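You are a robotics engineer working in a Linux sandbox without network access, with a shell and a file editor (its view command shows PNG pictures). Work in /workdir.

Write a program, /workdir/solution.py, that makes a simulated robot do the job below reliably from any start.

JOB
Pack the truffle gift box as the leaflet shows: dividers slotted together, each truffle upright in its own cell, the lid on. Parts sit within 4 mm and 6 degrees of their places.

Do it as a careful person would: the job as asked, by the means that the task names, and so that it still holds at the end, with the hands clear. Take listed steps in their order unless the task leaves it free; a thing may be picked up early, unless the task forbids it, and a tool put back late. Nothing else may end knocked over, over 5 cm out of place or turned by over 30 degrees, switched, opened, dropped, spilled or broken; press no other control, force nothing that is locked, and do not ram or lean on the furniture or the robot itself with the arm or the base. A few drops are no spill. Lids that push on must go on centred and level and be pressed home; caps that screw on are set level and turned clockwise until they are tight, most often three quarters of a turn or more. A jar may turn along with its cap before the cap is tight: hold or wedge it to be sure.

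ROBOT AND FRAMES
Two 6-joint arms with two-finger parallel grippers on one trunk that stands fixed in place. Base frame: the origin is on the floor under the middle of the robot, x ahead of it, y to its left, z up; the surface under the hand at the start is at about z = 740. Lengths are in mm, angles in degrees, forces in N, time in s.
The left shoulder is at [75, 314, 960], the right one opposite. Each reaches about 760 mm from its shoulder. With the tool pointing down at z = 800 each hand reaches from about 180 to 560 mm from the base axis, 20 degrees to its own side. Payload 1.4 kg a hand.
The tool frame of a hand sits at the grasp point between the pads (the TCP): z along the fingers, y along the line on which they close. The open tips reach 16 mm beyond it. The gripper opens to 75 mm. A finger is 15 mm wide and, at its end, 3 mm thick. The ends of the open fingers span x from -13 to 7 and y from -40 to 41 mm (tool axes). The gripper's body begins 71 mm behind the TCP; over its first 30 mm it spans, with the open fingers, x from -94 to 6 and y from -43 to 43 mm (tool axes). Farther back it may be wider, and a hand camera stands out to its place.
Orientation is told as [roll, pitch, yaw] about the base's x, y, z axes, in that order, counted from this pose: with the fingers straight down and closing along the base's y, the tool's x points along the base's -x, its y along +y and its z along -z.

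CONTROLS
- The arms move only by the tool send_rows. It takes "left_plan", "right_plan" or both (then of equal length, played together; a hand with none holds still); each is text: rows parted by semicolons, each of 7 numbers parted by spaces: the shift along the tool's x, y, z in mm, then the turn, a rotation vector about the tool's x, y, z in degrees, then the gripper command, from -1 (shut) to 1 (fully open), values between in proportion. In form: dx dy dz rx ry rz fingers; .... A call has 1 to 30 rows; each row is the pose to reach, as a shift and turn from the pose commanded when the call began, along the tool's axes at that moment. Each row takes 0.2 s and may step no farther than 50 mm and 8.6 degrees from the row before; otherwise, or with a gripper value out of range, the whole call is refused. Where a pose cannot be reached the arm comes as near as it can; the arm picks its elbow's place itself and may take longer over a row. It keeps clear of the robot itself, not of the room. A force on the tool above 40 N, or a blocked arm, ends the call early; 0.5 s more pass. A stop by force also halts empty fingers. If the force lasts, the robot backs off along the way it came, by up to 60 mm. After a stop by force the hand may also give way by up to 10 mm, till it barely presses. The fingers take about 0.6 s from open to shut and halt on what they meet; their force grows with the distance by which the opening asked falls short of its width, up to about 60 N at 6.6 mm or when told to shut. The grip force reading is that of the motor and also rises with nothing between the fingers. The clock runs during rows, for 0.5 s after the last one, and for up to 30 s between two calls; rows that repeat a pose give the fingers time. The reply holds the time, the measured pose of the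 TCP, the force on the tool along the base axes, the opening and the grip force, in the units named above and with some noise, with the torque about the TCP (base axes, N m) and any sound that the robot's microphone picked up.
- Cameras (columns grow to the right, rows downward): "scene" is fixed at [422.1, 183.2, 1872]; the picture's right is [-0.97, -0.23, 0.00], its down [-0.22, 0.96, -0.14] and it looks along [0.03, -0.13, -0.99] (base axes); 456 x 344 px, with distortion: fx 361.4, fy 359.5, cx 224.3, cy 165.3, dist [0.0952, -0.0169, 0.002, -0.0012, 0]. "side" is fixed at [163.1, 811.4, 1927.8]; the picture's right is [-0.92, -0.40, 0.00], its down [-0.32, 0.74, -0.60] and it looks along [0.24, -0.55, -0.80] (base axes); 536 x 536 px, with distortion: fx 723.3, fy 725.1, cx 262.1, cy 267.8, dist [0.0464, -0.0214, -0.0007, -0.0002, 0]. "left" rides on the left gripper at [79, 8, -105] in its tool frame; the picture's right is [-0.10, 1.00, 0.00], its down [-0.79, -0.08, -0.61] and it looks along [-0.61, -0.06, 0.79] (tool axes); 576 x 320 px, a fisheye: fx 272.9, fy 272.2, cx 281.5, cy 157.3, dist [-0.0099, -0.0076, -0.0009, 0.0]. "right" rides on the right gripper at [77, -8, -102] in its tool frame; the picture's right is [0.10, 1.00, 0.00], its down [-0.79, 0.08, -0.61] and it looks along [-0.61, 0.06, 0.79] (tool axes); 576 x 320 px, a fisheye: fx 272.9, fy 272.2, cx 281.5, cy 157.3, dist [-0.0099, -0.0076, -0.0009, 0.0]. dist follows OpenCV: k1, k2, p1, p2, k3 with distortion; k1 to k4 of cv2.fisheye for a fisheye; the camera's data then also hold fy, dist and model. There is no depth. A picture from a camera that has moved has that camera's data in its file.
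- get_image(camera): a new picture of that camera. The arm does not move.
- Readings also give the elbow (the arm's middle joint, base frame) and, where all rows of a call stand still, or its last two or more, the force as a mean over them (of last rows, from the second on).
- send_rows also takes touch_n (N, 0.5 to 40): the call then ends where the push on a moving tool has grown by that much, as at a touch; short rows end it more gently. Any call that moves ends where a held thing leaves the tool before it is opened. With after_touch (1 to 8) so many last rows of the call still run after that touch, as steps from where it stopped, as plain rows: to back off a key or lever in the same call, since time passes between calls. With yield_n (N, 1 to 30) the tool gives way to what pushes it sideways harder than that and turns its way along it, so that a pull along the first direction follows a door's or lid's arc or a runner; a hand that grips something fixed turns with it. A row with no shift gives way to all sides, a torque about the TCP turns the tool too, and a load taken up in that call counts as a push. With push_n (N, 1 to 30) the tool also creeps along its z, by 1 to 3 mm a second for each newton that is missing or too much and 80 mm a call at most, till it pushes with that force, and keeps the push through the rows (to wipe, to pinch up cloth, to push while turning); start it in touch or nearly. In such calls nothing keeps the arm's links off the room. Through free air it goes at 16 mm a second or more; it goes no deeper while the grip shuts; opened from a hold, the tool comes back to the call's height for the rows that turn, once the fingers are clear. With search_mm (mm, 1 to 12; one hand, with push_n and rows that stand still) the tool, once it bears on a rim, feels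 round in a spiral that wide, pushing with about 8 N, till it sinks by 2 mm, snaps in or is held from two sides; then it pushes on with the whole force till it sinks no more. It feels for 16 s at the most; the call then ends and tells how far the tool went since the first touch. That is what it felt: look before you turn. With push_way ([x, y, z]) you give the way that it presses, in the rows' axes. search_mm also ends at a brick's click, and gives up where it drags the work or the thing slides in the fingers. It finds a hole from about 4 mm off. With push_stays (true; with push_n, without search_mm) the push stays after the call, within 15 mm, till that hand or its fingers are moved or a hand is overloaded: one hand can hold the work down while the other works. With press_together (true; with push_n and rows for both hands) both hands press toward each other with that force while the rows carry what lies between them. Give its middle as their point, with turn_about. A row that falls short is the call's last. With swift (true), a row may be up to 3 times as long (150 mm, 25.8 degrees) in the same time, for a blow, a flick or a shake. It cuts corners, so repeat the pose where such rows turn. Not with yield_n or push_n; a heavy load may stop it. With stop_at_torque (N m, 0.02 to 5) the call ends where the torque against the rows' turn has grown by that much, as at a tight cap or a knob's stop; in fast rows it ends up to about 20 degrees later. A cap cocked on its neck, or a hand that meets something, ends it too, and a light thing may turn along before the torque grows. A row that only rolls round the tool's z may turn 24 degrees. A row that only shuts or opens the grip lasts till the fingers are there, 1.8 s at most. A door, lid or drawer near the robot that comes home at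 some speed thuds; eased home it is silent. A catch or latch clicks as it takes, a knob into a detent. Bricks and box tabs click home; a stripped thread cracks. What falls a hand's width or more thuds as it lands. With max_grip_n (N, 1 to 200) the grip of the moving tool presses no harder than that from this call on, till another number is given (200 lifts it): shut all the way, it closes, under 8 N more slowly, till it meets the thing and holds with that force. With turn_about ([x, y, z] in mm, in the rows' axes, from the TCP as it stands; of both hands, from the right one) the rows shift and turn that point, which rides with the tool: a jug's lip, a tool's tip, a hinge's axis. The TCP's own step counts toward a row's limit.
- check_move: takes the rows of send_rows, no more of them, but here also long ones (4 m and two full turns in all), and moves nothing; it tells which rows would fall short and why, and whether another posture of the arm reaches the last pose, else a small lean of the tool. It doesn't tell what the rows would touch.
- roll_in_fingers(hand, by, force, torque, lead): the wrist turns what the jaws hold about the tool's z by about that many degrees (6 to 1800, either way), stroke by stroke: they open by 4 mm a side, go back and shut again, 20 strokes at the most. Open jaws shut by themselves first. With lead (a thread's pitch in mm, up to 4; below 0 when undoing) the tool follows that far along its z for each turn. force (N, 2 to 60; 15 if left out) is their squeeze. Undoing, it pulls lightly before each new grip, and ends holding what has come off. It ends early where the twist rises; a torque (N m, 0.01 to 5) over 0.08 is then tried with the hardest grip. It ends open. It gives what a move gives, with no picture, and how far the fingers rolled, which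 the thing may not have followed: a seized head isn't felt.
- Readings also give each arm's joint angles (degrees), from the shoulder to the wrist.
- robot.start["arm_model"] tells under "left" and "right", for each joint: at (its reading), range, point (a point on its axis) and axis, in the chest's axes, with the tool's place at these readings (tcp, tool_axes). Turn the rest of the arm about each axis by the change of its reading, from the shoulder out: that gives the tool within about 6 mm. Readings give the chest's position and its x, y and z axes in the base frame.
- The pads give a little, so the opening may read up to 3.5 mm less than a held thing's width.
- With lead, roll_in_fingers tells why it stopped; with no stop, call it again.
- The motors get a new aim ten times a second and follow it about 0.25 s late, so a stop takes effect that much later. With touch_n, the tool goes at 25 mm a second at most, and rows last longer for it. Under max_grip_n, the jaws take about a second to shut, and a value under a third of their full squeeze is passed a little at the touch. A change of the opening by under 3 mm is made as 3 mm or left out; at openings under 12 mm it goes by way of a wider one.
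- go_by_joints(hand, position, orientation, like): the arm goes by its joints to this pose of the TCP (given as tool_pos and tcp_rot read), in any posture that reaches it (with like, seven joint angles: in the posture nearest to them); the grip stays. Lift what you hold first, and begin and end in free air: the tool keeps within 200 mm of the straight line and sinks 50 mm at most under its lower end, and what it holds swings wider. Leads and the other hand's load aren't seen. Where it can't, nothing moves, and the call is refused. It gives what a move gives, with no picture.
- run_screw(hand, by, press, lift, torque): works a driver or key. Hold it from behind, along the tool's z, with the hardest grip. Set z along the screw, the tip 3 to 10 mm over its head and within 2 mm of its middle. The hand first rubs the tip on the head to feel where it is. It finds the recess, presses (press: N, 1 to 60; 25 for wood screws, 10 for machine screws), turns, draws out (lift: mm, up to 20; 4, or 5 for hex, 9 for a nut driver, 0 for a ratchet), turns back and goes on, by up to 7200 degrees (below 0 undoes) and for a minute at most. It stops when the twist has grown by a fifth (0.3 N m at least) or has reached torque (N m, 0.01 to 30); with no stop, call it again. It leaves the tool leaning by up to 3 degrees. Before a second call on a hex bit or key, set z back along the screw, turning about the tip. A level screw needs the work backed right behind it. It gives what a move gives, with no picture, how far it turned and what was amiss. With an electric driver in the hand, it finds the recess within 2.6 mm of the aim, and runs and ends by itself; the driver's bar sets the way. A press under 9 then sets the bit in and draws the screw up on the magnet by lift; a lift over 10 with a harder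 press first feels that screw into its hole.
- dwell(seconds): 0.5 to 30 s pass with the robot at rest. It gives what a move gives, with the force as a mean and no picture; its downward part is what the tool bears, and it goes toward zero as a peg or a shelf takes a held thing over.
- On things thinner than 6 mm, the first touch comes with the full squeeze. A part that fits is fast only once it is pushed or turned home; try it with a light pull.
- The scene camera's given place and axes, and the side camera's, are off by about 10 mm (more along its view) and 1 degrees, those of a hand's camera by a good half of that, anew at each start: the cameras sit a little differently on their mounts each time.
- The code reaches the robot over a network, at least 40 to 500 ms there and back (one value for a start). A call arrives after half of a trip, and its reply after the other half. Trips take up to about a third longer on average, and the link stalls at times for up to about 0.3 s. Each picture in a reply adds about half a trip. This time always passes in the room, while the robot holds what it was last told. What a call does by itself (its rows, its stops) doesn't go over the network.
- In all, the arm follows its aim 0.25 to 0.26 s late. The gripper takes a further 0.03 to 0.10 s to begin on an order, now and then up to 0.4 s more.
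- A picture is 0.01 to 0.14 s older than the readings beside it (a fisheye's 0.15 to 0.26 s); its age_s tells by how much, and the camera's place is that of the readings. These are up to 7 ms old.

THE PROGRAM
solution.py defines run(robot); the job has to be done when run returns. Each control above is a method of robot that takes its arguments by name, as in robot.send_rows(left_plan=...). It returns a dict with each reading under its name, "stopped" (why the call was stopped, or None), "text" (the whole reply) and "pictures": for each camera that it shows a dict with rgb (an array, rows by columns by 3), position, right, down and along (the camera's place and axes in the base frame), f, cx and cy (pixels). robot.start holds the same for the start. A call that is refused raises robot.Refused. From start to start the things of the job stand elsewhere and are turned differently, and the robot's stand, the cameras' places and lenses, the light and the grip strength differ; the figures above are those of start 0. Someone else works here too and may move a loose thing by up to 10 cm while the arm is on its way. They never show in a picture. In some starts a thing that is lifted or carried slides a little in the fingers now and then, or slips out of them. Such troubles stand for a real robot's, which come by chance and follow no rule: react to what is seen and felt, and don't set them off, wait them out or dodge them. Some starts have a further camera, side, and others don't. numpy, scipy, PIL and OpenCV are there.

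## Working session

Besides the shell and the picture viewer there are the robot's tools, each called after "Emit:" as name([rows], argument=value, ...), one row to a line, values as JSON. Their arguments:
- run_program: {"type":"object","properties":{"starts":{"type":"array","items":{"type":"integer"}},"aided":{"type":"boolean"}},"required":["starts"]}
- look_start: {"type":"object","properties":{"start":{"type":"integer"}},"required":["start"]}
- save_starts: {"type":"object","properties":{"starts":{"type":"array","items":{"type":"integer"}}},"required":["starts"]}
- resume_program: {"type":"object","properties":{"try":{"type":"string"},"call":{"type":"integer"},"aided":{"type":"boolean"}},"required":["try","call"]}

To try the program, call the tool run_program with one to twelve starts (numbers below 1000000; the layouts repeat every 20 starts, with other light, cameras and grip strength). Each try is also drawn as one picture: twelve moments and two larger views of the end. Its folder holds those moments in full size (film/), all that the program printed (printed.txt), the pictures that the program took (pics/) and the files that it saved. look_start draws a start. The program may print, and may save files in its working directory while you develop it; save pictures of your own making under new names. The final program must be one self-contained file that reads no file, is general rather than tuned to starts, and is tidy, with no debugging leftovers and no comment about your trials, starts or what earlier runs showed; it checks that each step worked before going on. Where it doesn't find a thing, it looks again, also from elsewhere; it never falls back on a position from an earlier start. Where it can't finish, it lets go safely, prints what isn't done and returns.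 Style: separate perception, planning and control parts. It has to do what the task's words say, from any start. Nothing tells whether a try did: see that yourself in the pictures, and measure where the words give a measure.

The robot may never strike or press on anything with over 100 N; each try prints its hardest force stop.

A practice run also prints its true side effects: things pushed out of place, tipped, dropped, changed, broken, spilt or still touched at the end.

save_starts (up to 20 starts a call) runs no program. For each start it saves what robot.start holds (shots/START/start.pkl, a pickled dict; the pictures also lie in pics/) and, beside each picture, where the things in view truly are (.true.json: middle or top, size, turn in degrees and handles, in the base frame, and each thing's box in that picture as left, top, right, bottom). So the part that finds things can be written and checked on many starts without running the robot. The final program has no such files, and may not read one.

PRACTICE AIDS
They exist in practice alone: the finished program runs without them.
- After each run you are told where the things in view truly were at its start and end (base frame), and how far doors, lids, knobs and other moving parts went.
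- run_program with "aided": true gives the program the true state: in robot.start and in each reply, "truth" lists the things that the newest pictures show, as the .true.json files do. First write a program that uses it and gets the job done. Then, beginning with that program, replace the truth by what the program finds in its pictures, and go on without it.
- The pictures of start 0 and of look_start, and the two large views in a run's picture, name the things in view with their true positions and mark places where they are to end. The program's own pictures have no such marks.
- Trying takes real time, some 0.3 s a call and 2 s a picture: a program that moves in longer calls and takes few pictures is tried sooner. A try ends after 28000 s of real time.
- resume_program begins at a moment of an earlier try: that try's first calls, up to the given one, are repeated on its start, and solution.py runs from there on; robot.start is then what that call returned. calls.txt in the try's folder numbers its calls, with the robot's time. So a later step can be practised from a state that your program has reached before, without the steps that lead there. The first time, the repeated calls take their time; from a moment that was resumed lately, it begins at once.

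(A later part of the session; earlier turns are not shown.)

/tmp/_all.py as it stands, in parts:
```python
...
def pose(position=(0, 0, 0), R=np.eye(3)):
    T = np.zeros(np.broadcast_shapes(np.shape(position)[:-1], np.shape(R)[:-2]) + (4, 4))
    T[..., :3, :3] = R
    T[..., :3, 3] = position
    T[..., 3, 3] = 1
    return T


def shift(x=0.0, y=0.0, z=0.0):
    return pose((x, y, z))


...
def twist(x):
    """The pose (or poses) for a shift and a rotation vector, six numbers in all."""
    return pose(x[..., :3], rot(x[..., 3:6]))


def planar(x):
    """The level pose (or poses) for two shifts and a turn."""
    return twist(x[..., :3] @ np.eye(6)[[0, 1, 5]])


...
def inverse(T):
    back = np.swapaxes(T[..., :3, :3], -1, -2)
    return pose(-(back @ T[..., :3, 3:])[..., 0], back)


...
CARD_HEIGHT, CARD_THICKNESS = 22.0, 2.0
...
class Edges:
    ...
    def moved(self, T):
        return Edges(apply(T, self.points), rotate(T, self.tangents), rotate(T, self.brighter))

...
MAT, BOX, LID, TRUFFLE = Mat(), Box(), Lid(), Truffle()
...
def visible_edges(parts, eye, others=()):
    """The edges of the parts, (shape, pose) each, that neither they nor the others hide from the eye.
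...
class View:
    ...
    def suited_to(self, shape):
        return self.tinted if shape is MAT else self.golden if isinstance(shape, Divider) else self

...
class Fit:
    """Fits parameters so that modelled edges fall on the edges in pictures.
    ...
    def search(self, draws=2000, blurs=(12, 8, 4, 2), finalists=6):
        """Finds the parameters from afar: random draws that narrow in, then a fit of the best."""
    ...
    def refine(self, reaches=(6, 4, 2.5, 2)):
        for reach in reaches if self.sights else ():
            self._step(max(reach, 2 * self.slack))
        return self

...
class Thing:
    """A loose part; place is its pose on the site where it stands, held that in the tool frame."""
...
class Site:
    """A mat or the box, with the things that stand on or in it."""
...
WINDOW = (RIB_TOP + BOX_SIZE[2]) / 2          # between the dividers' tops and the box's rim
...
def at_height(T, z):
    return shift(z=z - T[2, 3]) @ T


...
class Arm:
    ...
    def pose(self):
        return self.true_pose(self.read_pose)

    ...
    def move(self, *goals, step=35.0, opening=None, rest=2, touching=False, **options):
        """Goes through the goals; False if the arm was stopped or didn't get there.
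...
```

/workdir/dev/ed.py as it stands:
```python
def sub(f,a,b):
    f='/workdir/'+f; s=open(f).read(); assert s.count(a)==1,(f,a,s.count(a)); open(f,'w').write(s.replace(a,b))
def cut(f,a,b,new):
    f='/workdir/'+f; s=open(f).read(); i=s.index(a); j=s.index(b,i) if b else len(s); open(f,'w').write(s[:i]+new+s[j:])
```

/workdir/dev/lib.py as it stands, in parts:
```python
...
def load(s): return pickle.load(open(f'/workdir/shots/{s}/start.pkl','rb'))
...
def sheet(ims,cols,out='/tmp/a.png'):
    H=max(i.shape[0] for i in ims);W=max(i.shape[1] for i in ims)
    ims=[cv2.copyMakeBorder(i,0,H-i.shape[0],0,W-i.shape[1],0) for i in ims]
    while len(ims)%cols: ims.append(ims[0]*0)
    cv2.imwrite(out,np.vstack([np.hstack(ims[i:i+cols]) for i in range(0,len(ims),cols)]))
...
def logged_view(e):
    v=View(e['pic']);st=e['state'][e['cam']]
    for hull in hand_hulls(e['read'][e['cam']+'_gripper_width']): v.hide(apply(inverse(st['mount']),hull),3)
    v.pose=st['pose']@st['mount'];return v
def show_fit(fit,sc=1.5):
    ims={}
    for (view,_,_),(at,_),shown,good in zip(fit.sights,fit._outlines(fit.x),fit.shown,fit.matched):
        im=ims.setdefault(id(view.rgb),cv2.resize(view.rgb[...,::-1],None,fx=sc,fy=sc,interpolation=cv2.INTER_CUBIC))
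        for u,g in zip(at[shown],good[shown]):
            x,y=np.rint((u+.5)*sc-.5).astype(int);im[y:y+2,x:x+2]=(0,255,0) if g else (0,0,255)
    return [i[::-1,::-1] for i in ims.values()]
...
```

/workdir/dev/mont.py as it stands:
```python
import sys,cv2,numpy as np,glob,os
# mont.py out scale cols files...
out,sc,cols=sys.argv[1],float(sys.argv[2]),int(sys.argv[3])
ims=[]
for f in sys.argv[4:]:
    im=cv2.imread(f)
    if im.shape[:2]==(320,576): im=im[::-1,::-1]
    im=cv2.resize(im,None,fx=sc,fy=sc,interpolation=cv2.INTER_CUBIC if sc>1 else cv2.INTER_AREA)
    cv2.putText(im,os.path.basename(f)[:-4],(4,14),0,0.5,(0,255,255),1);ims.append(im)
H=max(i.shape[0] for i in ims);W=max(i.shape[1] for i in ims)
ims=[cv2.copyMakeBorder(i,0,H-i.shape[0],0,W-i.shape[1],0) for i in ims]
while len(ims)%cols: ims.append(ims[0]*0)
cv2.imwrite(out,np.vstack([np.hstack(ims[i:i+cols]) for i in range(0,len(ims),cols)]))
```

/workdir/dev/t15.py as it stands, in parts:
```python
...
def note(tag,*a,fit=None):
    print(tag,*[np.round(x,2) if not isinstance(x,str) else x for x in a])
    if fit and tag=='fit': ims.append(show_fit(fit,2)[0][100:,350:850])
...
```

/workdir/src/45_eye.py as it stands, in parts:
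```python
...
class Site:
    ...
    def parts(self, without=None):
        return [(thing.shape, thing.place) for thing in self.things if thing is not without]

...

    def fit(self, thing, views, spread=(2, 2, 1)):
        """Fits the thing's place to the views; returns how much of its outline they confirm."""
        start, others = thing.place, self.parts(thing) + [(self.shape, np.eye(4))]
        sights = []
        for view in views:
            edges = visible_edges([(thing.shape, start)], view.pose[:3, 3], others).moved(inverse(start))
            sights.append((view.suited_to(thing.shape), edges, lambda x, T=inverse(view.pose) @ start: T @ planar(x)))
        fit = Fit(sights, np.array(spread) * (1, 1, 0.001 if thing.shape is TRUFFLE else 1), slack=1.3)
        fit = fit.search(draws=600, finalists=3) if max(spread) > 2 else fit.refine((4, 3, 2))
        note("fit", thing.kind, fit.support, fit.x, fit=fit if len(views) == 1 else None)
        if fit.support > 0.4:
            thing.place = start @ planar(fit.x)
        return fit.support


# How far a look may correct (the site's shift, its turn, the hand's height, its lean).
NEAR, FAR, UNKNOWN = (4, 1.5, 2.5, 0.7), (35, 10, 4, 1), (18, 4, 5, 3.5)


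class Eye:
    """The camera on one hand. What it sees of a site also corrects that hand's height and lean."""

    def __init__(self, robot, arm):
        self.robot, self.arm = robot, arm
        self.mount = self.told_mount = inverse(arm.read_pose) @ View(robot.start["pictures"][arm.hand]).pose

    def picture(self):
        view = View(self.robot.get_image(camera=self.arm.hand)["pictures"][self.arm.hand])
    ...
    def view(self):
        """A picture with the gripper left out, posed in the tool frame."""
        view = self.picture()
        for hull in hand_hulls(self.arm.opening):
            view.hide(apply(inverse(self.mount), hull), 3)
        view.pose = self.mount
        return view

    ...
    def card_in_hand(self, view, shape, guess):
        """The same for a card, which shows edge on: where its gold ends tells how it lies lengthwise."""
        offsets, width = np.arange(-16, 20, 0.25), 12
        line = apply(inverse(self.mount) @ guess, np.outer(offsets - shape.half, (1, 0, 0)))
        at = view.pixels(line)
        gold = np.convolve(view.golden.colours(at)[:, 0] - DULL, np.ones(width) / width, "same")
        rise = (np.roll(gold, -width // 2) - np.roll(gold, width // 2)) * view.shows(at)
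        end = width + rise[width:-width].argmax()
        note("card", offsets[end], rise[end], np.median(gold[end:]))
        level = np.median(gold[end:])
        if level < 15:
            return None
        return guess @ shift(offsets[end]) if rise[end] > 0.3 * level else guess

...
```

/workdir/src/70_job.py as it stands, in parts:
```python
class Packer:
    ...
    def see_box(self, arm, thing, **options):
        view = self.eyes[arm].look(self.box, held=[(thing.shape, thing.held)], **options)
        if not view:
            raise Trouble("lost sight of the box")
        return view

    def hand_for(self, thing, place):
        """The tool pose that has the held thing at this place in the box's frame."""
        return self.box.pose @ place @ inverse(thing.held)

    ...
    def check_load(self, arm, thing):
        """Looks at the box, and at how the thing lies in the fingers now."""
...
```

```bash
cd /workdir; cat src/70_job.py dev/dbg.py dev/e8.py dev/lib.py dev/mk.sh dev/ed.py
```

```text
class Packer:
    """The job, step by step."""

    def __init__(self, robot):
        self.robot = robot
        self.arms = [Arm(robot, hand) for hand in ("left", "right")]
        self.eyes = {arm: Eye(robot, arm) for arm in self.arms}
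        self.mats, self.box, self.working = {}, None, None
        self.todo = leaflet()

    def prepare(self):
        left, right = self.arms
        self.wake(right)
        self.wake(left)
        self.take_overview()
        self.fetch_box(self.use(left))
        self.calibrate(left)
        self.calibrate(self.use(right))
        self.survey(right)
        self.survey(self.use(left))
        self.pull_tray(left)

    def transfer(self, kind, place):
        for arm in self.arms:
            if not any(thing.kind == kind for mat in self.mats.values() for thing in mat.things):
                self.survey(self.use(arm))
        arm, thing = min(((arm, thing) for arm, mat in self.mats.items() for thing in mat.things if thing.kind == kind),
                         key=lambda pair: (self.mats[pair[0]].pose @ pair[1].place)[0, 3])
        mat = self.mats[self.use(arm)]
        place = inverse(self.box.pose) @ facing(self.box.pose @ place, -45 * arm.side)
        if thing.shape is TRUFFLE:
            self.take_truffle(arm, mat, thing, truffle_grip(place))
            self.set_truffle(arm, thing, place)
        else:
            thing.place = inverse(mat.pose) @ facing(mat.pose @ thing.place, -90 * arm.side)
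            self.take_card(arm, mat, thing)
            self.set_card(arm, thing, place)

    def use(self, arm):
        """Gives the work space to this arm."""
        if self.working not in (None, arm):
            self.park(self.working)
        self.working = arm
        return arm

    def park(self, arm):
        here = arm.pose
        arm.move(shift(z=max(0.0, TABLE_Z + 110 - here[2, 3])) @ here, tool_pose((280, 310 * arm.side, TABLE_Z + 130)))

    def wake(self, arm):
        arm.swing_to(tool_pose((280, 310 * arm.side, TABLE_Z + 130)))
        shots = []
        for opening in (20, 45, Arm.OPEN):
            arm.fingers(opening)
            shots.append((self.eyes[arm].picture(), arm.opening))
        self.eyes[arm].fit_mount(shots)

    def take_overview(self):
        found = overview(View(self.robot.get_image(camera="scene")["pictures"]["scene"]))
        self.box = Site(BOX, found["box"])
        self.mats = {arm: Site(MAT, found[arm.hand]) for arm in self.arms}
        self.lid_guess = found["lid"]

    def calibrate(self, arm):
        eye, sightings = self.eyes[arm], []
        for ahead, aside, height, yaw in ((-60, 0, 110, 0), (-20, 55, 90, -35), (-20, -55, 90, 35)):
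            arm.move(viewpoint(arm, self.box, ahead, aside, height, yaw), opening=Arm.OPEN)
            if eye.look(self.box, (NEAR, UNKNOWN) if sightings else (UNKNOWN, FAR)):
                sightings.append((arm.read_pose, inverse(arm.pose) @ self.box.pose))
                eye.learn(self.box, sightings)

    def fetch_box(self, arm):
        eye, box = self.eyes[arm], self.box
        arm.move(viewpoint(arm, box, -70, 0, 110, pitch=20), opening=30)
        if not eye.look(box, (UNKNOWN, FAR)):
            raise Trouble("the box")
        box.pose = facing(box.pose, 90 * arm.side)
        wall = (BOX_SIZE[0] - BOX_WALL / 2, 0, BOX_SIZE[2] - 12)
        grip = inverse(box.pose) @ least_lean(arm, lambda pitch: box.pose @ tips_at(wall, -90 * arm.side, 18 + pitch))
        for height in (45, 18):
            arm.move(shift(z=height) @ box.pose @ grip)
            if not eye.look(box):
                raise Trouble("the box")
        arm.move(box.pose @ grip, step=15)
        arm.fingers(2.5, rest=4)
        goal = flat_pose(*WORK_PLACE, TABLE_Z, 90 * arm.side)
        arm.move(shift(z=1) @ goal @ grip, step=15)
        arm.fingers(20)
        box.pose = goal
        arm.move(shift(z=50) @ arm.pose)

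    def survey(self, arm):
        eye, mat, views = self.eyes[arm], self.mats[arm], []
        mat.things = []
        for ahead, aside, yaw in ((-90, 50, -45), (-125, 0, 0), (-90, -50, 45)):
            arm.move(viewpoint(arm, mat, ahead, aside, 130, yaw), opening=Arm.OPEN)
            view = eye.look(mat, [(4, 1, 1.5, 0.4) if views else (18, 2.5, 1.5, 0.4)])
            views += [view] if view else []
        find_dividers(mat, views)
        find_truffles(mat, views, 40)

    def aim_at(self, arm, site, thing, grip, heights, opening):
        """Comes down over a thing, looking at each height; grip is the tool's pose in the thing's frame."""
        eye = self.eyes[arm]
        for height in heights:
            arm.move(shift(z=height) @ site.pose @ thing.place @ grip, opening=opening)
            view = eye.look(site)
            if not view or site.fit(thing, [view], (4, 3, 1)) < 0.5:
                raise Trouble("lost sight of the " + thing.kind)

    def pull_tray(self, arm):
        """Draws the tray near by its nearest divider, till the hand can take the farthest upright."""
        tray = self.mats[arm]
        cards = sorted((thing for thing in tray.things if isinstance(thing.shape, Divider)), key=lambda t: (tray.pose @ t.place)[0, 3])
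        for card in cards:
            card.place = inverse(tray.pose) @ facing(tray.pose @ card.place, -90 * arm.side)
        near, far = cards[0], cards[-1]
        way = next(way for way in range(0, 250, 10) if arm.reaches(shift(-way) @ tray.pose @ far.place @ card_pinch(far.shape), 25))
        if not way:
            return
        hook = least_lean(arm, lambda roll: card_grip(tray.pose @ near.place, depth=14, roll=roll * arm.side))
        hook = inverse(tray.pose @ near.place) @ hook
        self.aim_at(arm, tray, near, hook, (70, 25), 18)
        start = tray.pose @ near.place
        arm.move(start @ hook, step=15)
        end = card_grip(shift(-way - 18, -8 * arm.side) @ start, depth=14)
        arm.move(end, step=10, touching=True)
        arm.move(shift(6) @ card_grip(flat_pose(*arm.pose[:2, 3], start[2, 3], heading(start)), depth=14), step=10, touching=True)
        tray.pose = shift(*(arm.pose[:2, 3] - start[:2, 3])) @ tray.pose
        arm.move(shift(z=45) @ arm.goal)

    def take_card(self, arm, site, card):
        grip = card_pinch(card.shape)
        self.aim_at(arm, site, card, grip, (45, 14), 14)
        arm.settle(site.pose @ card.place @ grip, within=1.2)
        x, _, z, _, pitch, _ = untwist(inverse(site.pose @ card.place) @ arm.pose @ inverse(grip))
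        card.held = inverse(twist(np.array([x, 0, z, 0, pitch, 0])) @ grip)
        arm.fingers(0, rest=6, max_grip_n=30)
        arm.move(shift(z=12) @ arm.goal, step=4, rest=0, touching=True)
        arm.move(shift(z=45) @ arm.goal)
        site.things.remove(card)

    def see_box(self, arm, thing, **options):
        view = self.eyes[arm].look(self.box, held=[(thing.shape, thing.held)], **options)
        if not view:
            raise Trouble("lost sight of the box")
        return view

    def hand_for(self, thing, place):
        """The tool pose that has the held thing at this place in the box's frame."""
        return self.box.pose @ place @ inverse(thing.held)

    def offset(self, arm, thing, place, **options):
        """Looks how far the held thing is from a place in the box, along that place's axes."""
        miss = untwist(inverse(place) @ self.eyes[arm].hand_in(self.see_box(arm, thing, **options)) @ thing.held)
        note("offset", miss, truth("box"), truth(thing.kind, self.box.pose @ place))
        return miss

    def check_load(self, arm, thing):
        """Looks at the box, and at how the thing lies in the fingers now."""
        eye, view = self.eyes[arm], self.see_box(arm, thing)
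        if thing.shape is TRUFFLE:
            held = eye.in_hand(view, TRUFFLE, thing.held, (2, 0.3, 2, 0.01, 0.01, 0.01))
        else:
            held = eye.card_in_hand(view, thing.shape, thing.held)
        if held is None:
            raise Trouble("dropped the " + thing.kind)
        thing.held = held

    def level_card(self, arm, card, rest):
        """Stands the card on something flat, so that it turns level in the fingers."""
        arm.move(self.hand_for(card, at_height(rest, CLEAR)))
        self.check_load(arm, card)
        arm.move(self.hand_for(card, shift(z=-7) @ rest), step=10, touching=True)
        believed = self.eyes[arm].hand_in(self.see_box(arm, card, keep=False)) @ card.held
        level = flat_pose(*believed[:2, 3], rest[2, 3], heading(believed))
        note("level", untwist(inverse(believed) @ level), truth(card.kind, self.box.pose @ rest))
        card.held = card.held @ twist(untwist(inverse(believed) @ level) * (1, 0, 1, 0, 1, 0))
        arm.move(self.hand_for(card, at_height(rest, WINDOW + 2)), step=10)
        self.check_load(arm, card)

    def set_card(self, arm, card, place):
        """Turns the card straight between the walls and slots it home."""
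        for aside in (0, 0, 1.5, -1.5):
            self.level_card(arm, card, card_rest(card.shape, place))
            above = at_height(place, WINDOW) @ shift(y=aside)
            arm.move(self.hand_for(card, above), step=10, touching=True)
            for _ in range(4):
                along, across, up, _, _, yaw = self.offset(arm, card, above)
                if abs(across) + card.shape.half * abs(np.radians(yaw)) < 1.2 and abs(along) < 1.2:
                    break
                arm.move(self.hand_for(card, above) @ inverse(arm.pose) @ arm.goal, step=8, touching=True)
            arm.move(shift(z=-16 - up) @ arm.goal, step=4, touching=True)
            if arm.pose[2, 3] < self.hand_for(card, above)[2, 3] - 10:
                arm.move(shift(z=-17) @ arm.goal, step=4, touching=True)
                if self.offset(arm, card, place, keep=False)[2] < 4:
                    break
            arm.move(self.hand_for(card, above), self.hand_for(card, at_height(place, CLEAR)), step=8, touching=True)
        else:
            raise Trouble("the %s doesn't go home" % card.kind)
        arm.fingers(16)
        arm.move(shift(z=50) @ arm.goal)
        card.place, card.held = place, None
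        self.box.things.append(card)

    def take_truffle(self, arm, site, truffle, grip):
        eye = self.eyes[arm]
        truffle.place = truffle.place @ turn(z=bearing(arm, site.pose @ truffle.place) - heading(site.pose @ truffle.place))
        self.aim_at(arm, site, truffle, grip, (30,), 46)
        for _ in range(3):
            arm.move(site.pose @ truffle.place @ grip, step=10)
            view = eye.look(site, [NEAR])
            if not view or site.fit(truffle, [view]) < 0.5:
                raise Trouble("lost sight of the " + truffle.kind)
            miss = difference(inverse(truffle.place) @ eye.hand_in(view), grip)
            note("reach", miss)
            if np.all(np.abs(miss[:3]) < (2.0, 2.5, 1.3)):
                break
        held = inverse(eye.hand_in(view)) @ truffle.place
        truffle.held = shift(y=-apply(held, Truffle.CENTRE)[1]) @ held
        arm.fingers(0, rest=7, max_grip_n=4)
        site.things.remove(truffle)
        arm.move(shift(z=60) @ arm.goal, step=15, rest=0, touching=True)

    def set_truffle(self, arm, truffle, place):
        arm.move(self.hand_for(truffle, shift(z=48) @ place))
        self.check_load(arm, truffle)
        arm.settle(self.hand_for(truffle, shift(z=24) @ place), within=1.2, tries=2)
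        if np.hypot(*self.offset(arm, truffle, place)[:2]) > 1.2:
            arm.settle(self.hand_for(truffle, shift(z=24) @ place), within=1.0, tries=3)
        arm.settle(self.hand_for(truffle, shift(z=5) @ place), within=1.5, tries=2)
        self.offset(arm, truffle, place, keep=False)
        arm.fingers(2 * TRUFFLE_RADIUS + 2.5)
        arm.move(shift(z=45) @ arm.goal, step=10)
        truffle.place, truffle.held = place, None
        self.box.things.append(truffle)
        self.box.fit(truffle, [self.eyes[arm].look(self.box)])
        note("placed", untwist(inverse(place) @ truffle.place), truth("box"), truth(truffle.kind, self.box.pose @ place))


import pickle, time
np.set_printoptions(precision=2, suppress=True, linewidth=200)
NOTES = open('notes.txt', 'w'); LOG = []; T0 = time.time(); STATE = {'n': 0, 'truth': None, 'pic': None}


def note(tag, *args, fit=None):
    print('%4d %4.0f %s' % (STATE['n'], time.time() - T0, tag), *['%.2f' % a if isinstance(a, float) else a for a in args], flush=True, file=NOTES)
    if fit is not None and fit.sights:
        im = cv2.resize(fit.sights[0][0].rgb[..., ::-1], None, fx=2, fy=2, interpolation=cv2.INTER_CUBIC)
        for (view, _, _), (at, _), shown, good in zip(fit.sights, fit._outlines(fit.x), fit.shown, fit.matched):
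            if view.rgb is not fit.sights[0][0].rgb: continue
            for u, g in zip(at[shown], good[shown]):
                x, y = np.rint(u * 2 + .5).astype(int); im[y:y + 2, x:x + 2] = (0, 255, 0) if g else (0, 0, 255)
        STATE['k'] = STATE.get('k', 0) + 1
        cv2.imwrite('fit_%03d_%03d_%s.jpg' % (STATE['n'], STATE['k'], tag), im[::-1, ::-1], [1, 93, cv2.IMWRITE_JPEG_SAMPLING_FACTOR, cv2.IMWRITE_JPEG_SAMPLING_FACTOR_444])


class Spy:
    def __init__(s, robot): s.robot = robot; s.start = robot.start; s.Refused = robot.Refused; s.last = robot.start

    def __getattr__(s, name):
        def call(**kw):
            STATE['n'] += 1
            r = getattr(s.robot, name)(**kw)
            if r.get('truth'): STATE['truth'] = r['truth']
            if name == 'get_image':
                LOG.append(dict(n=STATE['n'], cam=kw['camera'], pic=r['pictures'][kw['camera']], truth=r.get('truth'),
                                read={k: v for k, v in s.last.items() if k not in ('pictures', 'truth', 'text')},
                                state={k: copy.deepcopy(f()) for k, f in WATCH.items()}))
            else: s.last = r
            return r
        return call


WATCH = {}; MOVES = []


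_look = Eye.look
def look(self, site, spreads=(NEAR, FAR), held=(), **kw):
    names = {id(v): k for k, v in globals().items() if isinstance(v, Shape)}
    info = dict(shape=names[id(site.shape)], pose=site.pose, things=[(t.kind, names[id(t.shape)], t.place) for t in site.things],
                held=[(names[id(s)], T) for s, T in held], spreads=spreads)
    view = _look(self, site, spreads, held, **kw)
    info['result'] = view.pose if view else None; LOG[-1]['look'] = info
    return view
Eye.look = look


def watch(eyes):
    for h, e in eyes.items():
        WATCH[h] = lambda e=e: dict(mount=e.mount, pose=e.arm.pose, offsets=e.arm.offsets, drift=e.arm.drift, lean=e.arm.lean)


def run(robot):
    try: main(Spy(robot))
    except Trouble as e: print('TROUBLE', e)
    finally: pickle.dump(LOG, open('log.pkl', 'wb'))


def save(job, name):
    """checkpoint for resume_program"""
    robot = job.robot
    class P(pickle.Pickler):
        def persistent_id(s, o):
            if o is robot: return 'robot'
            if isinstance(o, Shape): return next(k for k, v in globals().items() if v is o)
            if isinstance(o, type) and globals().get(o.__name__) is o: return o.__name__
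            if isinstance(o, dict) and 'pictures' in o: return 'reply'
    P(open('cp_%s.pkl' % name, 'wb')).dump((STATE['n'], job)); note('checkpoint', name, 'call', STATE['n'])
    open('cp_%s.key' % name, 'w').write(repr(robot.last['left_tool_pos'] + robot.last['right_tool_pos']))


def restore(robot, path=None):
    import glob
    if path is None:
        here = np.array(list(robot.start['left_tool_pos']) + list(robot.start['right_tool_pos']))
        keys = sorted(glob.glob('/workdir/runs/*/cp_*.key'), reverse=True)
        path = min(keys, key=lambda k: round(np.abs(np.array(eval(open(k).read())) - here).max(), 2))[:-3] + 'pkl'
    print('resumed', path)
    class U(pickle.Unpickler):
        def persistent_load(s, k): return robot if k == 'robot' else robot.start if k == 'reply' else globals()[k]
    STATE['n'], job = U(open(path, 'rb')).load(); watch({a.hand: e for a, e in job.eyes.items()})
    return job


def truth(name, near=None):
    ts = [t for t in STATE['truth'] or [] if name in t['name']]
    if near is not None: ts = sorted(ts, key=lambda t: np.hypot(*(near[:2, 3] - t['centre'][:2])))[:1]
    return [(*[int(v) for v in t['centre']], int(t['yaw']), t['tilt']) for t in ts]


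def report(site):
    print('site', site.pose[:3, 3], round(heading(site.pose), 1), [(t.kind[:5], *np.round((site.pose @ t.place)[:2, 3]).astype(int).tolist()) for t in site.things])


def main(robot):
    if robot.start['t'] > 1:
        job = restore(robot)
    else:
        job = Packer(robot); watch({a.hand: e for a, e in job.eyes.items()}); job.prepare()
    while job.todo:
        save(job, '%02d' % (17 - len(job.todo)))
        job.transfer(*job.todo[0]); job.todo.pop(0)
    save(job, '17')
import glob,pickle,json,sys
_src=''.join(open(f).read() for f in sorted(glob.glob('/workdir/src/*.py')))
open('/tmp/_all.py','w').write(_src)
exec(compile(_src,'/tmp/_all.py','exec'))
np.set_printoptions(precision=2,suppress=True,linewidth=170)
def load(s): return pickle.load(open(f'/workdir/shots/{s}/start.pkl','rb'))
def from_rpy(a): return Rotation.from_euler('xyz',a,degrees=True).as_matrix()@FINGERS_DOWN
def read_pose(d,h): return pose(d[h+'_tool_pos'],from_rpy(d[h+'_tcp_rot']))
def draw(view,pts,sc=2,cols=None,crop=None):
    im=cv2.resize(view.rgb[...,::-1],None,fx=sc,fy=sc,interpolation=cv2.INTER_CUBIC)
    if not isinstance(pts,list): pts=[pts]
    for k,P in enumerate(pts):
        c=(cols or [(0,255,0),(255,0,255),(255,255,0),(0,0,255),(255,0,0)])[k%5]
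        for u in view.pixels(P):
            x,y=np.rint((u+.5)*sc-.5).astype(int)
            if 0<=x<im.shape[1] and 0<=y<im.shape[0]: im[y:y+1+(sc>2),x:x+1+(sc>2)]=c
    if view.fisheye: im=im[::-1,::-1].copy()
    if crop: im=im[int(crop[1]*sc):int(crop[3]*sc),int(crop[0]*sc):int(crop[2]*sc)]
    return im
def sheet(ims,cols,out='/tmp/a.png'):
    H=max(i.shape[0] for i in ims);W=max(i.shape[1] for i in ims)
    ims=[cv2.copyMakeBorder(i,0,H-i.shape[0],0,W-i.shape[1],0) for i in ims]
    while len(ims)%cols: ims.append(ims[0]*0)
    cv2.imwrite(out,np.vstack([np.hstack(ims[i:i+cols]) for i in range(0,len(ims),cols)]))
class ShapeFit(Fit):
    """place(x)-> list of Edges in camera frames; for identification only"""
    def __init__(s,views,place,spread):
        Fit.__init__(s,[(v,e,None) for v,e in zip(views,place(np.zeros(len(spread))))],spread);s.place=place;s.views=views
    def _outlines(s,x,stride=1): return [v.outline(e.points,e.tangents) for v,e in zip(s.views,s.place(x))]
    def _jacobian(s,at,normals):
        return np.stack([((np.vstack([v.pixels(e.points) for v,e in zip(s.views,s.place(s.x+0.01*d))])-at)*normals).sum(1)/0.01 for d in np.eye(len(s.x))],1)
NOM={'left':pose([79,7.8,-105],rot([-28.37,-31.35,91.73])),'right':pose([79,-7.8,-104.2],rot([-30.53,-27.72,81.08]))}
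def note(*a,**k): pass
KIND={'gift box':BOX,'long divider':LONG_DIVIDER,'short divider':SHORT_DIVIDER}
def true_things(log):
    """all things ever listed, by rounded position (for static scenes)"""
    out={}
    for e in log:
        for t in e['truth'] or []:
            out[(t['name'],tuple(t['centre']))]=t
    return list(out.values())
def true_part(t):
    n=t['name'];sh=KIND.get(n) or (TRUFFLE if 'truffle' in n else LID if 'lid' in n else None)
    return sh and (sh,flat_pose(*t['centre'][:2],t['foot_top_z'][0],t['yaw']))
def logged_view(e):
    v=View(e['pic']);st=e['state'][e['cam']]
    for hull in hand_hulls(e['read'][e['cam']+'_gripper_width']): v.hide(apply(inverse(st['mount']),hull),3)
    v.pose=st['pose']@st['mount'];return v
def show_fit(fit,sc=1.5):
    ims={}
    for (view,_,_),(at,_),shown,good in zip(fit.sights,fit._outlines(fit.x),fit.shown,fit.matched):
        im=ims.setdefault(id(view.rgb),cv2.resize(view.rgb[...,::-1],None,fx=sc,fy=sc,interpolation=cv2.INTER_CUBIC))
        for u,g in zip(at[shown],good[shown]):
            x,y=np.rint((u+.5)*sc-.5).astype(int);im[y:y+2,x:x+2]=(0,255,0) if g else (0,0,255)
    return [i[::-1,::-1] for i in ims.values()]
def restore(path,robot=None):
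    class U(pickle.Unpickler):
        def persistent_load(s,k): return robot if k=='robot' else {} if k=='reply' else globals()[k]
    return U(open(path,'rb')).load()[1]
cd /workdir; cat src/*.py dev/dbg.py dev/$1.py > solution.py; python -c "import ast;ast.parse(open('solution.py').read())"

def sub(f,a,b):
    f='/workdir/'+f; s=open(f).read(); assert s.count(a)==1,(f,a,s.count(a)); open(f,'w').write(s.replace(a,b))
def cut(f,a,b,new):
    f='/workdir/'+f; s=open(f).read(); i=s.index(a); j=s.index(b,i) if b else len(s); open(f,'w').write(s[:i]+new+s[j:])
```

```bash
cd /workdir; tail -22 runs/018_start13/notes.txt | cut -c1-170; ls runs/018_start13 | tail -12; echo; grep -E "offset|level|card |checkp|locate" runs/018_start8/notes.txt | tail -52 | cut -c1-170
```

```text
  52   98 fit truffle 0.93 [-0.28  0.8  -0.  ]
  52   98 colour [1.73 1.75 1.7 ] 0.9912688 0.9711693
  52   98 peak 0.42 [-54.8  87.9   8. ]
  52   98 fit truffle 0.94 [ 0.24 -1.6  -0.  ]
  52   98 colour [1.74 1.75 1.74] 0.9900976 0.9897017
  52   98 peak 0.40 [ 97.7 -54.6   8. ]
  52   98 fit truffle 0.75 [-0.69 -0.92 -0.  ]
  52   98 colour [0.52 0.41 0.16] 1.2730986 0.39821303
  52   98 peak 0.36 [112.7  95.4   8. ]
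  52   98 fit truffle 0.62 [1.41 0.55 0.  ]
  52   98 peak 0.34 [100.2  57.9   8. ]
  52   98 fit truffle 0.65 [-3.24 -1.36  0.  ]
  52   98 colour [0.59 0.47 0.23] 1.2525179 0.47822183
  52   98 peak 0.34 [-142.3  100.4    8. ]
  52   98 fit truffle 0.45 [ 0.91 -0.74  0.  ]
  52   98 peak 0.33 [ 62.7 -69.6   8. ]
  52   98 fit truffle 0.43 [-0.12 -0.37 -0.  ]
  52   98 peak 0.31 [65.2 55.4  8. ]
  52   98 fit truffle 0.61 [-2.13 -1.36 -0.  ]
  53  103 move left [658.15 346.8  840.52] [-2.07  0.45 -0.96 -0.05  0.42  0.4 ] [-2.  -1.2 -0.7] 18.20 None
  54  105 locate left Mat 0.78 [ 2.03  1.77  0.87 -1.79 -0.2   0.24]
  54  105 fit long divider 0.48 [ 1.66 -0.51 -0.13]
fit_043_011_locate.jpg
fit_045_012_locate.jpg
fit_048_013_locate.jpg
fit_050_014_locate.jpg
fit_052_015_locate.jpg
fit_054_016_locate.jpg
fit_054_017_fit.jpg
log.pkl
notes.txt
pics
printed.txt
solution.py

 188  484 locate right Box 0.75 [-1.97  6.67 -2.73 -0.24 -0.04 -0.06]
 188  484 offset [7.99 2.36 0.15 0.27 0.22 2.61] [(355, 22, 759, -104, 0)] [(344, -16, 785, 168, 0)]
 192  501 locate right Box 0.75 [-4.25  7.62 -3.34  3.28  0.02 -0.22]
 192  501 offset [ 8.12  5.41 10.24  0.12 -0.14  3.32] [(348, 21, 759, -107, 0)] [(336, -14, 766, 166, 0)]
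 195  514 locate right Box 0.74 [-2.89  5.03 -3.48  0.73 -0.09  0.13]
 195  514 card -9.50 36.26 68.76
 197  521 locate right Box 0.66 [-0.53  0.3  -0.04  0.83  0.06 -0.08]
 197  521 level [ 0.   -0.   -0.04 -0.14 -0.06  0.  ] [(349, 20, 778, -152, 0)]
 199  528 locate right Box 0.67 [-0.09  0.04 -0.06 -0.77 -0.11  0.13]
 199  528 card 9.25 44.80 80.03
 201  538 locate right Box 0.76 [-0.55  3.61 -0.82  0.21  0.19 -0.2 ]
 201  538 offset [ 7.84  1.46  0.49  0.38 -0.88  0.88] [(346, 22, 759, -108, 0)] [(332, -16, 785, 162, 1)]
 203  543 locate right Box 0.76 [-1.08  4.82 -1.82  0.1  -0.04 -0.13]
 203  543 offset [ 7.75  2.36  0.52  0.04 -0.26  1.86] [(341, 22, 759, -110, 0)] [(326, -15, 785, 161, 0)]
 205  549 locate right Box 0.74 [-3.58  6.67 -3.39 -0.22 -0.16  0.05]
 205  549 offset [ 7.64  2.13 -2.15 -0.31  0.28  3.4 ] [(333, 20, 759, -114, 0)] [(316, -16, 782, 159, 1)]
 207  555 locate right Box 0.73 [-2.21  6.31 -2.95  0.22  0.1   0.01]
 207  555 offset [7.66 2.45 1.59 0.06 0.03 2.79] [(327, 21, 759, -117, 0)] [(308, -14, 786, 156, 0)]
 211  571 locate right Box 0.78 [-1.97  6.83 -2.63  2.46  0.35 -0.23]
 211  571 offset [ 7.99  1.61  6.61 -0.2   0.09  2.99] [(320, 23, 759, -119, 0)] [(300, -12, 764, 154, 7)]
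 214  585 locate right Box 0.68 [-0.95  5.35 -2.79  0.25 -0.01  0.11]
 214  585 card -3.50 41.98 86.69
 216  592 locate right Box 0.62 [-1.12  0.05  0.11  1.26  0.02 -0.14]
 216  592 level [ 0.01 -0.01 -1.71 -0.31 -0.21  0.  ] [(320, 23, 756, 150, 0)]
 218  600 locate right Box 0.65 [-0.25 -0.73 -0.08 -0.57 -0.13  0.18]
 218  600 card 1.25 56.29 82.64
 220  610 locate right Box 0.73 [ 0.67  2.57 -0.03 -0.44  0.42 -0.26]
 220  610 offset [ 4.77 -0.21 -0.99  0.37 -0.52  0.21] [(320, 23, 759, -119, 0)] [(299, -11, 786, 151, 6)]
 222  616 locate right Box 0.72 [-0.53  2.86 -1.01  0.37 -0.05 -0.11]
 222  616 offset [ 4.56  0.99  0.9   0.22 -0.48  0.63] [(317, 24, 759, -120, 0)] [(296, -9, 788, 150, 6)]
 224  621 locate right Box 0.73 [-1.02  3.01 -1.22 -0.3   0.01 -0.01]
 224  621 offset [ 4.57  1.53  0.06  0.15 -0.15  1.38] [(314, 25, 759, -122, 0)] [(293, -7, 787, 150, 6)]
 226  625 locate right Box 0.76 [-0.56  3.38 -1.17 -0.16 -0.01 -0.06]
 226  625 offset [ 4.57  0.93 -0.14 -0.13  0.06  1.27] [(311, 26, 759, -123, 0)] [(289, -6, 787, 148, 6)]
 230  640 locate right Box 0.75 [-2.66  6.03 -2.16  2.5  -0.11  0.03]
 230  640 offset [ 5.76  3.05  7.25 -0.3   0.52  2.03] [(305, 28, 759, -125, 0)] [(283, -3, 766, 147, 1)]
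 233  653 locate right Box 0.74 [-1.54  4.52 -2.57  1.03 -0.29  0.26]
 233  653 card -5.50 38.33 77.76
 235  659 locate right Box 0.73 [-1.04 -0.84 -0.09  0.37 -0.04  0.01]
 235  659 level [-0.01  0.    2.61 -0.   -0.21  0.  ] [(305, 28, 756, 144, 0)]
 237  665 locate right Box 0.74 [-0.23 -0.34 -0.03 -0.39 -0.12  0.12]
 237  665 card 7.25 51.42 78.64
 239  674 locate right Box 0.76 [-0.35  3.9  -0.54 -0.15 -0.   -0.27]
 239  674 offset [ 7.26  1.   -1.61  0.   -0.67  0.54] [(303, 29, 759, -126, 0)] [(277, -5, 783, 144, 1)]
 241  680 locate right Box 0.77 [-2.59  5.89 -2.84 -0.06 -0.07 -0.01]
 241  680 offset [ 7.09  3.83  0.51  0.13 -0.15  3.08] [(297, 30, 759, -129, 0)] [(271, 0, 785, 144, 1)]
 243  685 locate right Box 0.74 [-2.12  4.88 -2.25  0.   -0.02 -0.05]
 243  685 offset [ 7.09  2.97  0.55 -0.02 -0.01  2.26] [(292, 32, 759, -131, 0)] [(264, 2, 785, 141, 1)]
 245  691 locate right Box 0.74 [-1.23  5.16 -1.98 -0.07  0.06 -0.08]
 245  691 offset [ 7.22  1.87  0.19  0.23 -0.12  1.7 ] [(287, 34, 759, -133, 0)] [(258, 5, 785, 138, 1)]
 249  707 locate right Box 0.74 [-3.7   6.32 -3.17  1.7   0.34 -0.18]
 249  707 offset [7.58 0.87 7.16 0.2  0.02 3.3 ] [(281, 36, 759, -136, 0)] [(251, 8, 764, 137, 6)]
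```

```bash
cd /workdir; grep -E "offset|level|card |checkp|fit short|fit long" runs/018_start8/notes.txt | head -64 | cut -c1-150; python dev/mont.py /tmp/a.png 1 1 runs/018_start13/fit_054_017_fit.jpg
```

```text
  45   89 fit short divider 0.72 [ 0.78 -0.45 -0.24]
  45   89 fit short divider 0.87 [ 0.24 -0.6   0.1 ]
  45   89 fit short divider 0.91 [-0.41 -0.62  0.1 ]
  52  105 fit long divider 0.60 [ 1.25 -1.98 -0.42]
  52  106 fit long divider 0.51 [-0.6  -1.15  0.15]
  54  112 fit long divider 0.75 [ 1.02 -1.67  0.23]
  56  116 fit long divider 0.91 [ 0.44 -0.05  0.02]
  60  130 checkpoint 00 call 60
  62  133 fit long divider 0.61 [ 0.77 -4.59  3.61]
  64  137 fit long divider 0.91 [ 0.01 -0.74 -0.13]
  73  158 card 0.00 99.31 123.30
  75  166 level [-0.01 -0.    2.69  0.07 -0.32 -0.  ] [(387, 20, 756, -67, 0)]
  77  171 card 0.75 79.24 130.00
  79  179 offset [ 0.63 -0.56 -1.22 -0.   -0.02  1.65] [(410, 20, 759, -92, 0)] [(389, 21, 783, -90, 0)]
  81  184 offset [ 0.64 -0.19  0.01 -0.01  0.15  0.05] [(410, 20, 759, -92, 0)] [(389, 22, 784, -92, 0)]
  84  193 offset [ 0.57 -0.55 -0.37  0.48  0.19 -0.27] [(410, 21, 759, -92, 0)] [(389, 23, 756, -93, 0)]
  86  197 checkpoint 01 call 86
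  88  201 fit long divider 0.85 [ 2.75 -0.42 -0.41]
  90  205 fit long divider 0.89 [-0.87 -0.16 -0.13]
  99  224 card -4.75 100.07 128.26
 101  231 level [-0.03 -0.05  3.64  0.71 -0.45 -0.  ] [(431, 21, 757, -68, 1)]
 103  237 card 0.75 86.17 117.49
 105  244 offset [ 0.14 -0.04 -1.66 -0.58 -0.07  0.83] [(410, 21, 759, -92, 0)] [(431, 21, 783, -91, 0)]
 107  249 offset [ 0.16  0.5  -0.08 -0.07  0.07 -0.02] [(410, 21, 759, -92, 0)] [(432, 21, 785, -92, 1)]
 110  259 offset [ 0.57 -0.08 -0.05  0.24  0.03 -0.29] [(410, 22, 759, -92, 0)] [(431, 21, 757, -92, 1)]
 112  263 checkpoint 02 call 112
 115  273 fit short divider 1.00 [0.62 0.13 0.09]
 117  276 fit short divider 0.94 [-1.24  0.06 -0.07]
 123  293 card 0.75 43.39 71.39
 125  299 level [-0.    0.    0.13 -0.21 -0.46  0.  ] [(410, 22, 778, -138, 0)]
 127  306 card 10.00 21.62 71.15
 129  313 offset [ 8.82 -2.64 -0.09 -0.07 -0.98  0.65] [(408, 22, 759, -93, 0)] [(406, 20, 784, 177, 1)]
 131  320 offset [ 8.78 -0.9   0.   -0.25 -0.67  1.02] [(400, 23, 759, -94, 0)] [(399, 22, 784, 176, 1)]
 133  326 offset [ 8.72  1.28 -0.13 -0.05 -0.13  1.15] [(393, 24, 759, -95, 0)] [(392, 25, 784, 175, 0)]
 135  332 offset [ 8.74 -0.86  0.2  -0.13  0.27 -0.5 ] [(384, 25, 759, -95, 0)] [(383, 24, 784, 174, 0)]
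 139  347 offset [ 8.87  0.68 -0.01  0.41  0.08  0.64] [(374, 25, 759, -96, 0)] [(372, 26, 756, 174, 0)]
 141  352 checkpoint 03 call 141
 143  357 fit short divider 0.97 [0.41 0.3  0.03]
 145  360 fit short divider 0.99 [-0.09 -0.02 -0.11]
 151  380 card 1.00 42.60 79.14
 153  387 level [ 0.01  0.    1.36 -0.08  0.42 -0.  ] [(377, 23, 778, 129, 1)]
 155  393 card 0.25 47.92 81.66
 157  401 offset [ 0.51 -1.28  0.02 -0.53 -0.12 -0.44] [(374, 26, 759, -96, 0)] [(378, 66, 784, 174, 1)]
 159  406 offset [-0.06 -0.02 -2.51 -0.2  -0.13 -0.04] [(374, 26, 759, -96, 0)] [(378, 68, 782, 174, 1)]
 162  414 offset [-0.44  0.3   1.06  0.21 -0.1   0.2 ] [(374, 26, 759, -96, 0)] [(378, 68, 757, 174, 1)]
 164  418 checkpoint 04 call 164
 166  423 fit short divider 0.99 [0.35 0.11 0.29]
 168  426 fit short divider 0.99 [0.07 0.03 0.05]
 176  445 card -1.25 44.50 67.83
 178  451 level [ 0.   -0.    0.33  0.37  0.03  0.  ] [(374, 25, 778, -141, 0)]
 180  457 card 8.75 34.15 75.81
 182  466 offset [ 8.18 -1.46  0.31  0.1  -0.73  0.29] [(373, 25, 759, -96, 0)] [(367, -17, 785, 174, 1)]
 184  471 offset [ 8.11  0.93  0.84  0.1  -0.35  2.29] [(368, 24, 759, -98, 0)] [(361, -17, 785, 173, 1)]
 186  477 offset [ 8.01  2.56  0.02 -0.28  0.06  2.69] [(362, 23, 759, -101, 0)] [(353, -15, 784, 171, 1)]
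 188  484 offset [7.99 2.36 0.15 0.27 0.22 2.61] [(355, 22, 759, -104, 0)] [(344, -16, 785, 168, 0)]
 192  501 offset [ 8.12  5.41 10.24  0.12 -0.14  3.32] [(348, 21, 759, -107, 0)] [(336, -14, 766, 166, 0)]
 195  514 card -9.50 36.26 68.76
 197  521 level [ 0.   -0.   -0.04 -0.14 -0.06  0.  ] [(349, 20, 778, -152, 0)]
 199  528 card 9.25 44.80 80.03
 201  538 offset [ 7.84  1.46  0.49  0.38 -0.88  0.88] [(346, 22, 759, -108, 0)] [(332, -16, 785, 162, 1)]
 203  543 offset [ 7.75  2.36  0.52  0.04 -0.26  1.86] [(341, 22, 759, -110, 0)] [(326, -15, 785, 161, 0)]
 205  549 offset [ 7.64  2.13 -2.15 -0.31  0.28  3.4 ] [(333, 20, 759, -114, 0)] [(316, -16, 782, 159, 1)]
 207  555 offset [7.66 2.45 1.59 0.06 0.03 2.79] [(327, 21, 759, -117, 0)] [(308, -14, 786, 156, 0)]
 211  571 offset [ 7.99  1.61  6.61 -0.2   0.09  2.99] [(320, 23, 759, -119, 0)] [(300, -12, 764, 154, 7)]
```

View /tmp/a.png

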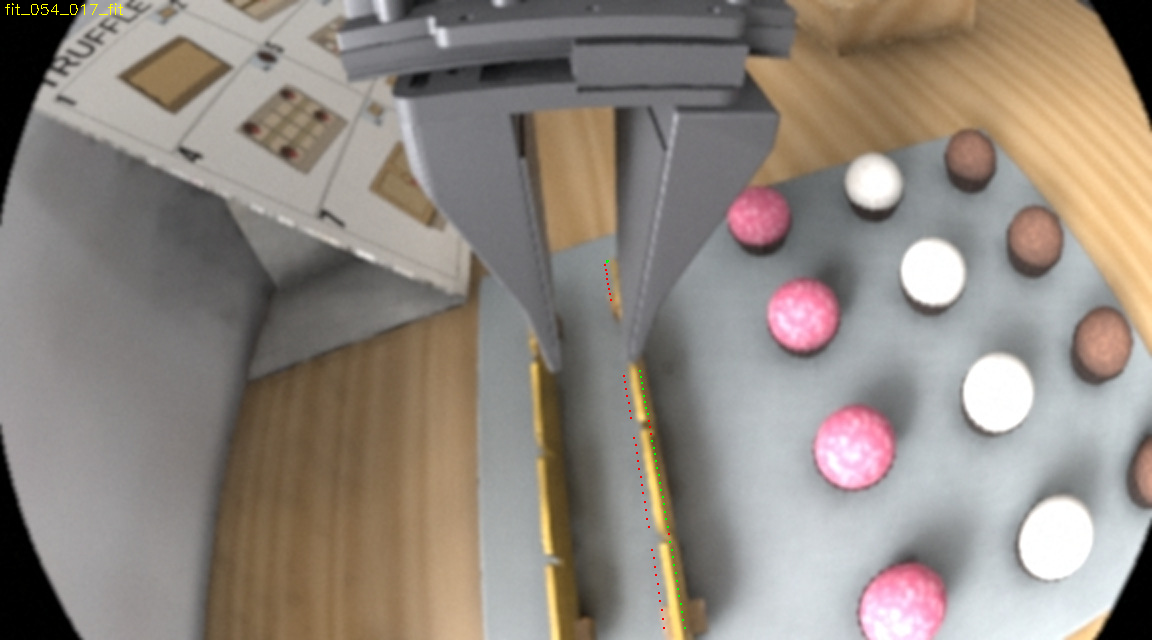

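```bash
cd /workdir; cat > /tmp/p.py <<'EOF'
exec(open('dev/ed.py').read())
cut('src/45_eye.py','    def fit(self, thing, views','# How far a look','''    def fit(self, thing, views, spread=(2, 2, 1)):
        """Fits the thing's place to the views; returns how much of its outline they confirm.

        The spread is (along, across, turn). A card may also lean; its top is what counts.
        """
        others = self.parts(thing) + [(self.shape, np.eye(4))]
        top, free = shift(z=CARD_HEIGHT - 4), np.eye(6)[[0, 1, 5, 3]]
        spread = np.array([*spread, 2.0]) * ((1, 1, 0.001, 0.001) if thing.shape is TRUFFLE else 1)

        def placed(x):
            return thing.place @ top @ twist(x @ free) @ inverse(top)

        def prepared(x):
            T = placed(x)
            return Fit([(view.suited_to(thing.shape), visible_edges([(thing.shape, T)], view.pose[:3, 3], others).moved(inverse(T)),
                         lambda x, back=inverse(view.pose): back @ placed(x)) for view in views], spread, x, slack=1.3)

        fit = prepared(np.zeros(4))
        fit = fit.search(draws=600, finalists=3) if max(spread) > 2 else fit.refine((4, 3))
        fit = prepared(fit.x).refine((3, 2))
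        note("fit", thing.kind, fit.support, fit.x, fit=fit if len(views) == 1 else None)
        if fit.support > 0.4:
            thing.place = thing.place @ planar(fit.x)
        return fit.support


''')
sub('src/70_job.py','''        arm.move(self.hand_for(card, at_height(rest, WINDOW + 2)), step=10)
        self.check_load(arm, card)
''','''        arm.move(self.hand_for(card, at_height(rest, WINDOW + 2)), step=10)
        self.see_box(arm, card)
''')
sub('src/70_job.py','''                if abs(across) + card.shape.half * abs(np.radians(yaw)) < 1.2 and abs(along) < 1.2:
''','''                card.held = card.held @ shift(np.clip(along, -1, 1) - along)
                if abs(across) + card.shape.half * abs(np.radians(yaw)) < 1.2:
''')
sub('src/45_eye.py','''        return guess @ shift(offsets[end]) if rise[end] > 0.3 * level else guess''','''        return guess @ shift(offsets[end]) if rise[end] > 0.55 * level else guess''')
EOF
python /tmp/p.py; cat dev/t15.py; grep -h "card " runs/01[3-8]*/notes.txt | awk '{print $4,$5,$6, $5/$6}' | column -c 200
```

```text
exec(open('dev/lib.py').read())
ims=[]
def note(tag,*a,fit=None):
    print(tag,*[np.round(x,2) if not isinstance(x,str) else x for x in a])
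    if fit and tag=='fit': ims.append(show_fit(fit,2)[0][100:,350:850])
for r,cp,ns,h in(('013_start8','00',(62,64),0),('013_start13','00',(64,66),0),('013_start13','02',(111,113),1)):
  job=restore(f'runs/{r}/cp_{cp}.pkl');arm=job.arms[h];eye=job.eyes[arm];mat=job.mats[arm]
  for e in pickle.load(open(f'runs/{r}/log.pkl','rb')):
    if e['n'] not in ns: continue
    eye.picture=lambda:View(e['pic']);arm.read_pose=read_pose(e['read'],arm.hand);arm.opening=e['read'][arm.hand+'_gripper_width']
    v=eye.look(mat);card=min((t for t in mat.things if 'div' in t.kind),key=lambda t:(mat.pose@t.place)[0,3])
    mat.fit(card,[v],(3,3,1))
sheet(ims,3)bash: column: command not found
```

```bash
cd /workdir; grep -h " card " runs/01[3-8]*/notes.txt | awk '{printf "%s/%.2f  ", $4, $5/($6+0.01)}'; echo
cat > dev/t17.py <<'EOF'
exec(open('dev/lib.py').read())
ims=[]
def note(tag,*a,fit=None):
    print(tag,*[np.round(x,2) if not isinstance(x,str) else x for x in a])
    if fit and tag=='fit': ims.append(show_fit(fit,1.5)[0][100:,280:620])
def site_of(L):
    s=Site(globals()[L['shape']],L['pose']); s.things=[Thing(k,globals()[n],T) for k,n,T in L['things']]; return s
for r,ns in(('018_start13',(54,)),('018_start8',(54,56,62,64,88,90,115))):
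  for e in pickle.load(open(f'runs/{r}/log.pkl','rb')):
    if e['n'] not in ns: continue
    L=e['look'];mat=site_of(L);v=logged_view(e);v.pose=L['result']
    card=min((t for t in mat.things if 'div' in t.kind),key=lambda t:(mat.pose@t.place)[0,3])
    mat.fit(card,[v],(4,3,1))
sheet(ims,4)
EOF
python dev/t17.py
```

```text
8.25/0.60  7.25/0.40  0.50/0.56  5.75/0.29  1.00/1.00  -6.50/0.55  14.00/0.72  9.50/0.44  8.75/0.45  0.50/1.02  0.00/0.62  -1.25/0.86  -0.50/1.19  1.25/0.97  -0.50/0.68  -1.25/0.65  -0.25/0.66  -1.00/0.79  0.50/0.67  0.00/0.81  0.75/0.61  -4.75/0.78  0.75/0.73  0.75/0.61  10.00/0.30  1.00/0.54  0.25/0.59  -1.25/0.66  8.75/0.45  -9.50/0.53  9.25/0.56  -3.50/0.48  1.25/0.68  -5.50/0.49  7.25/0.65  
fit long divider 0.94 [ 0.01 -2.36  0.01  5.75]
fit long divider 0.95 [ 1.05 -1.29  0.21  5.15]
fit long divider 0.97 [ 0.59  0.56 -0.01  8.39]
fit long divider 0.99 [ 1.48 -5.06  3.48 -6.26]
fit long divider 0.9 [ 0.02 -0.76 -0.15 -0.25]
fit long divider 0.92 [ 0.65 -0.66 -0.51  2.11]
fit long divider 0.91 [-2.36 -0.21 -0.19  0.51]
fit short divider 1.0 [ 0.59  0.21  0.13 -0.9 ]
```

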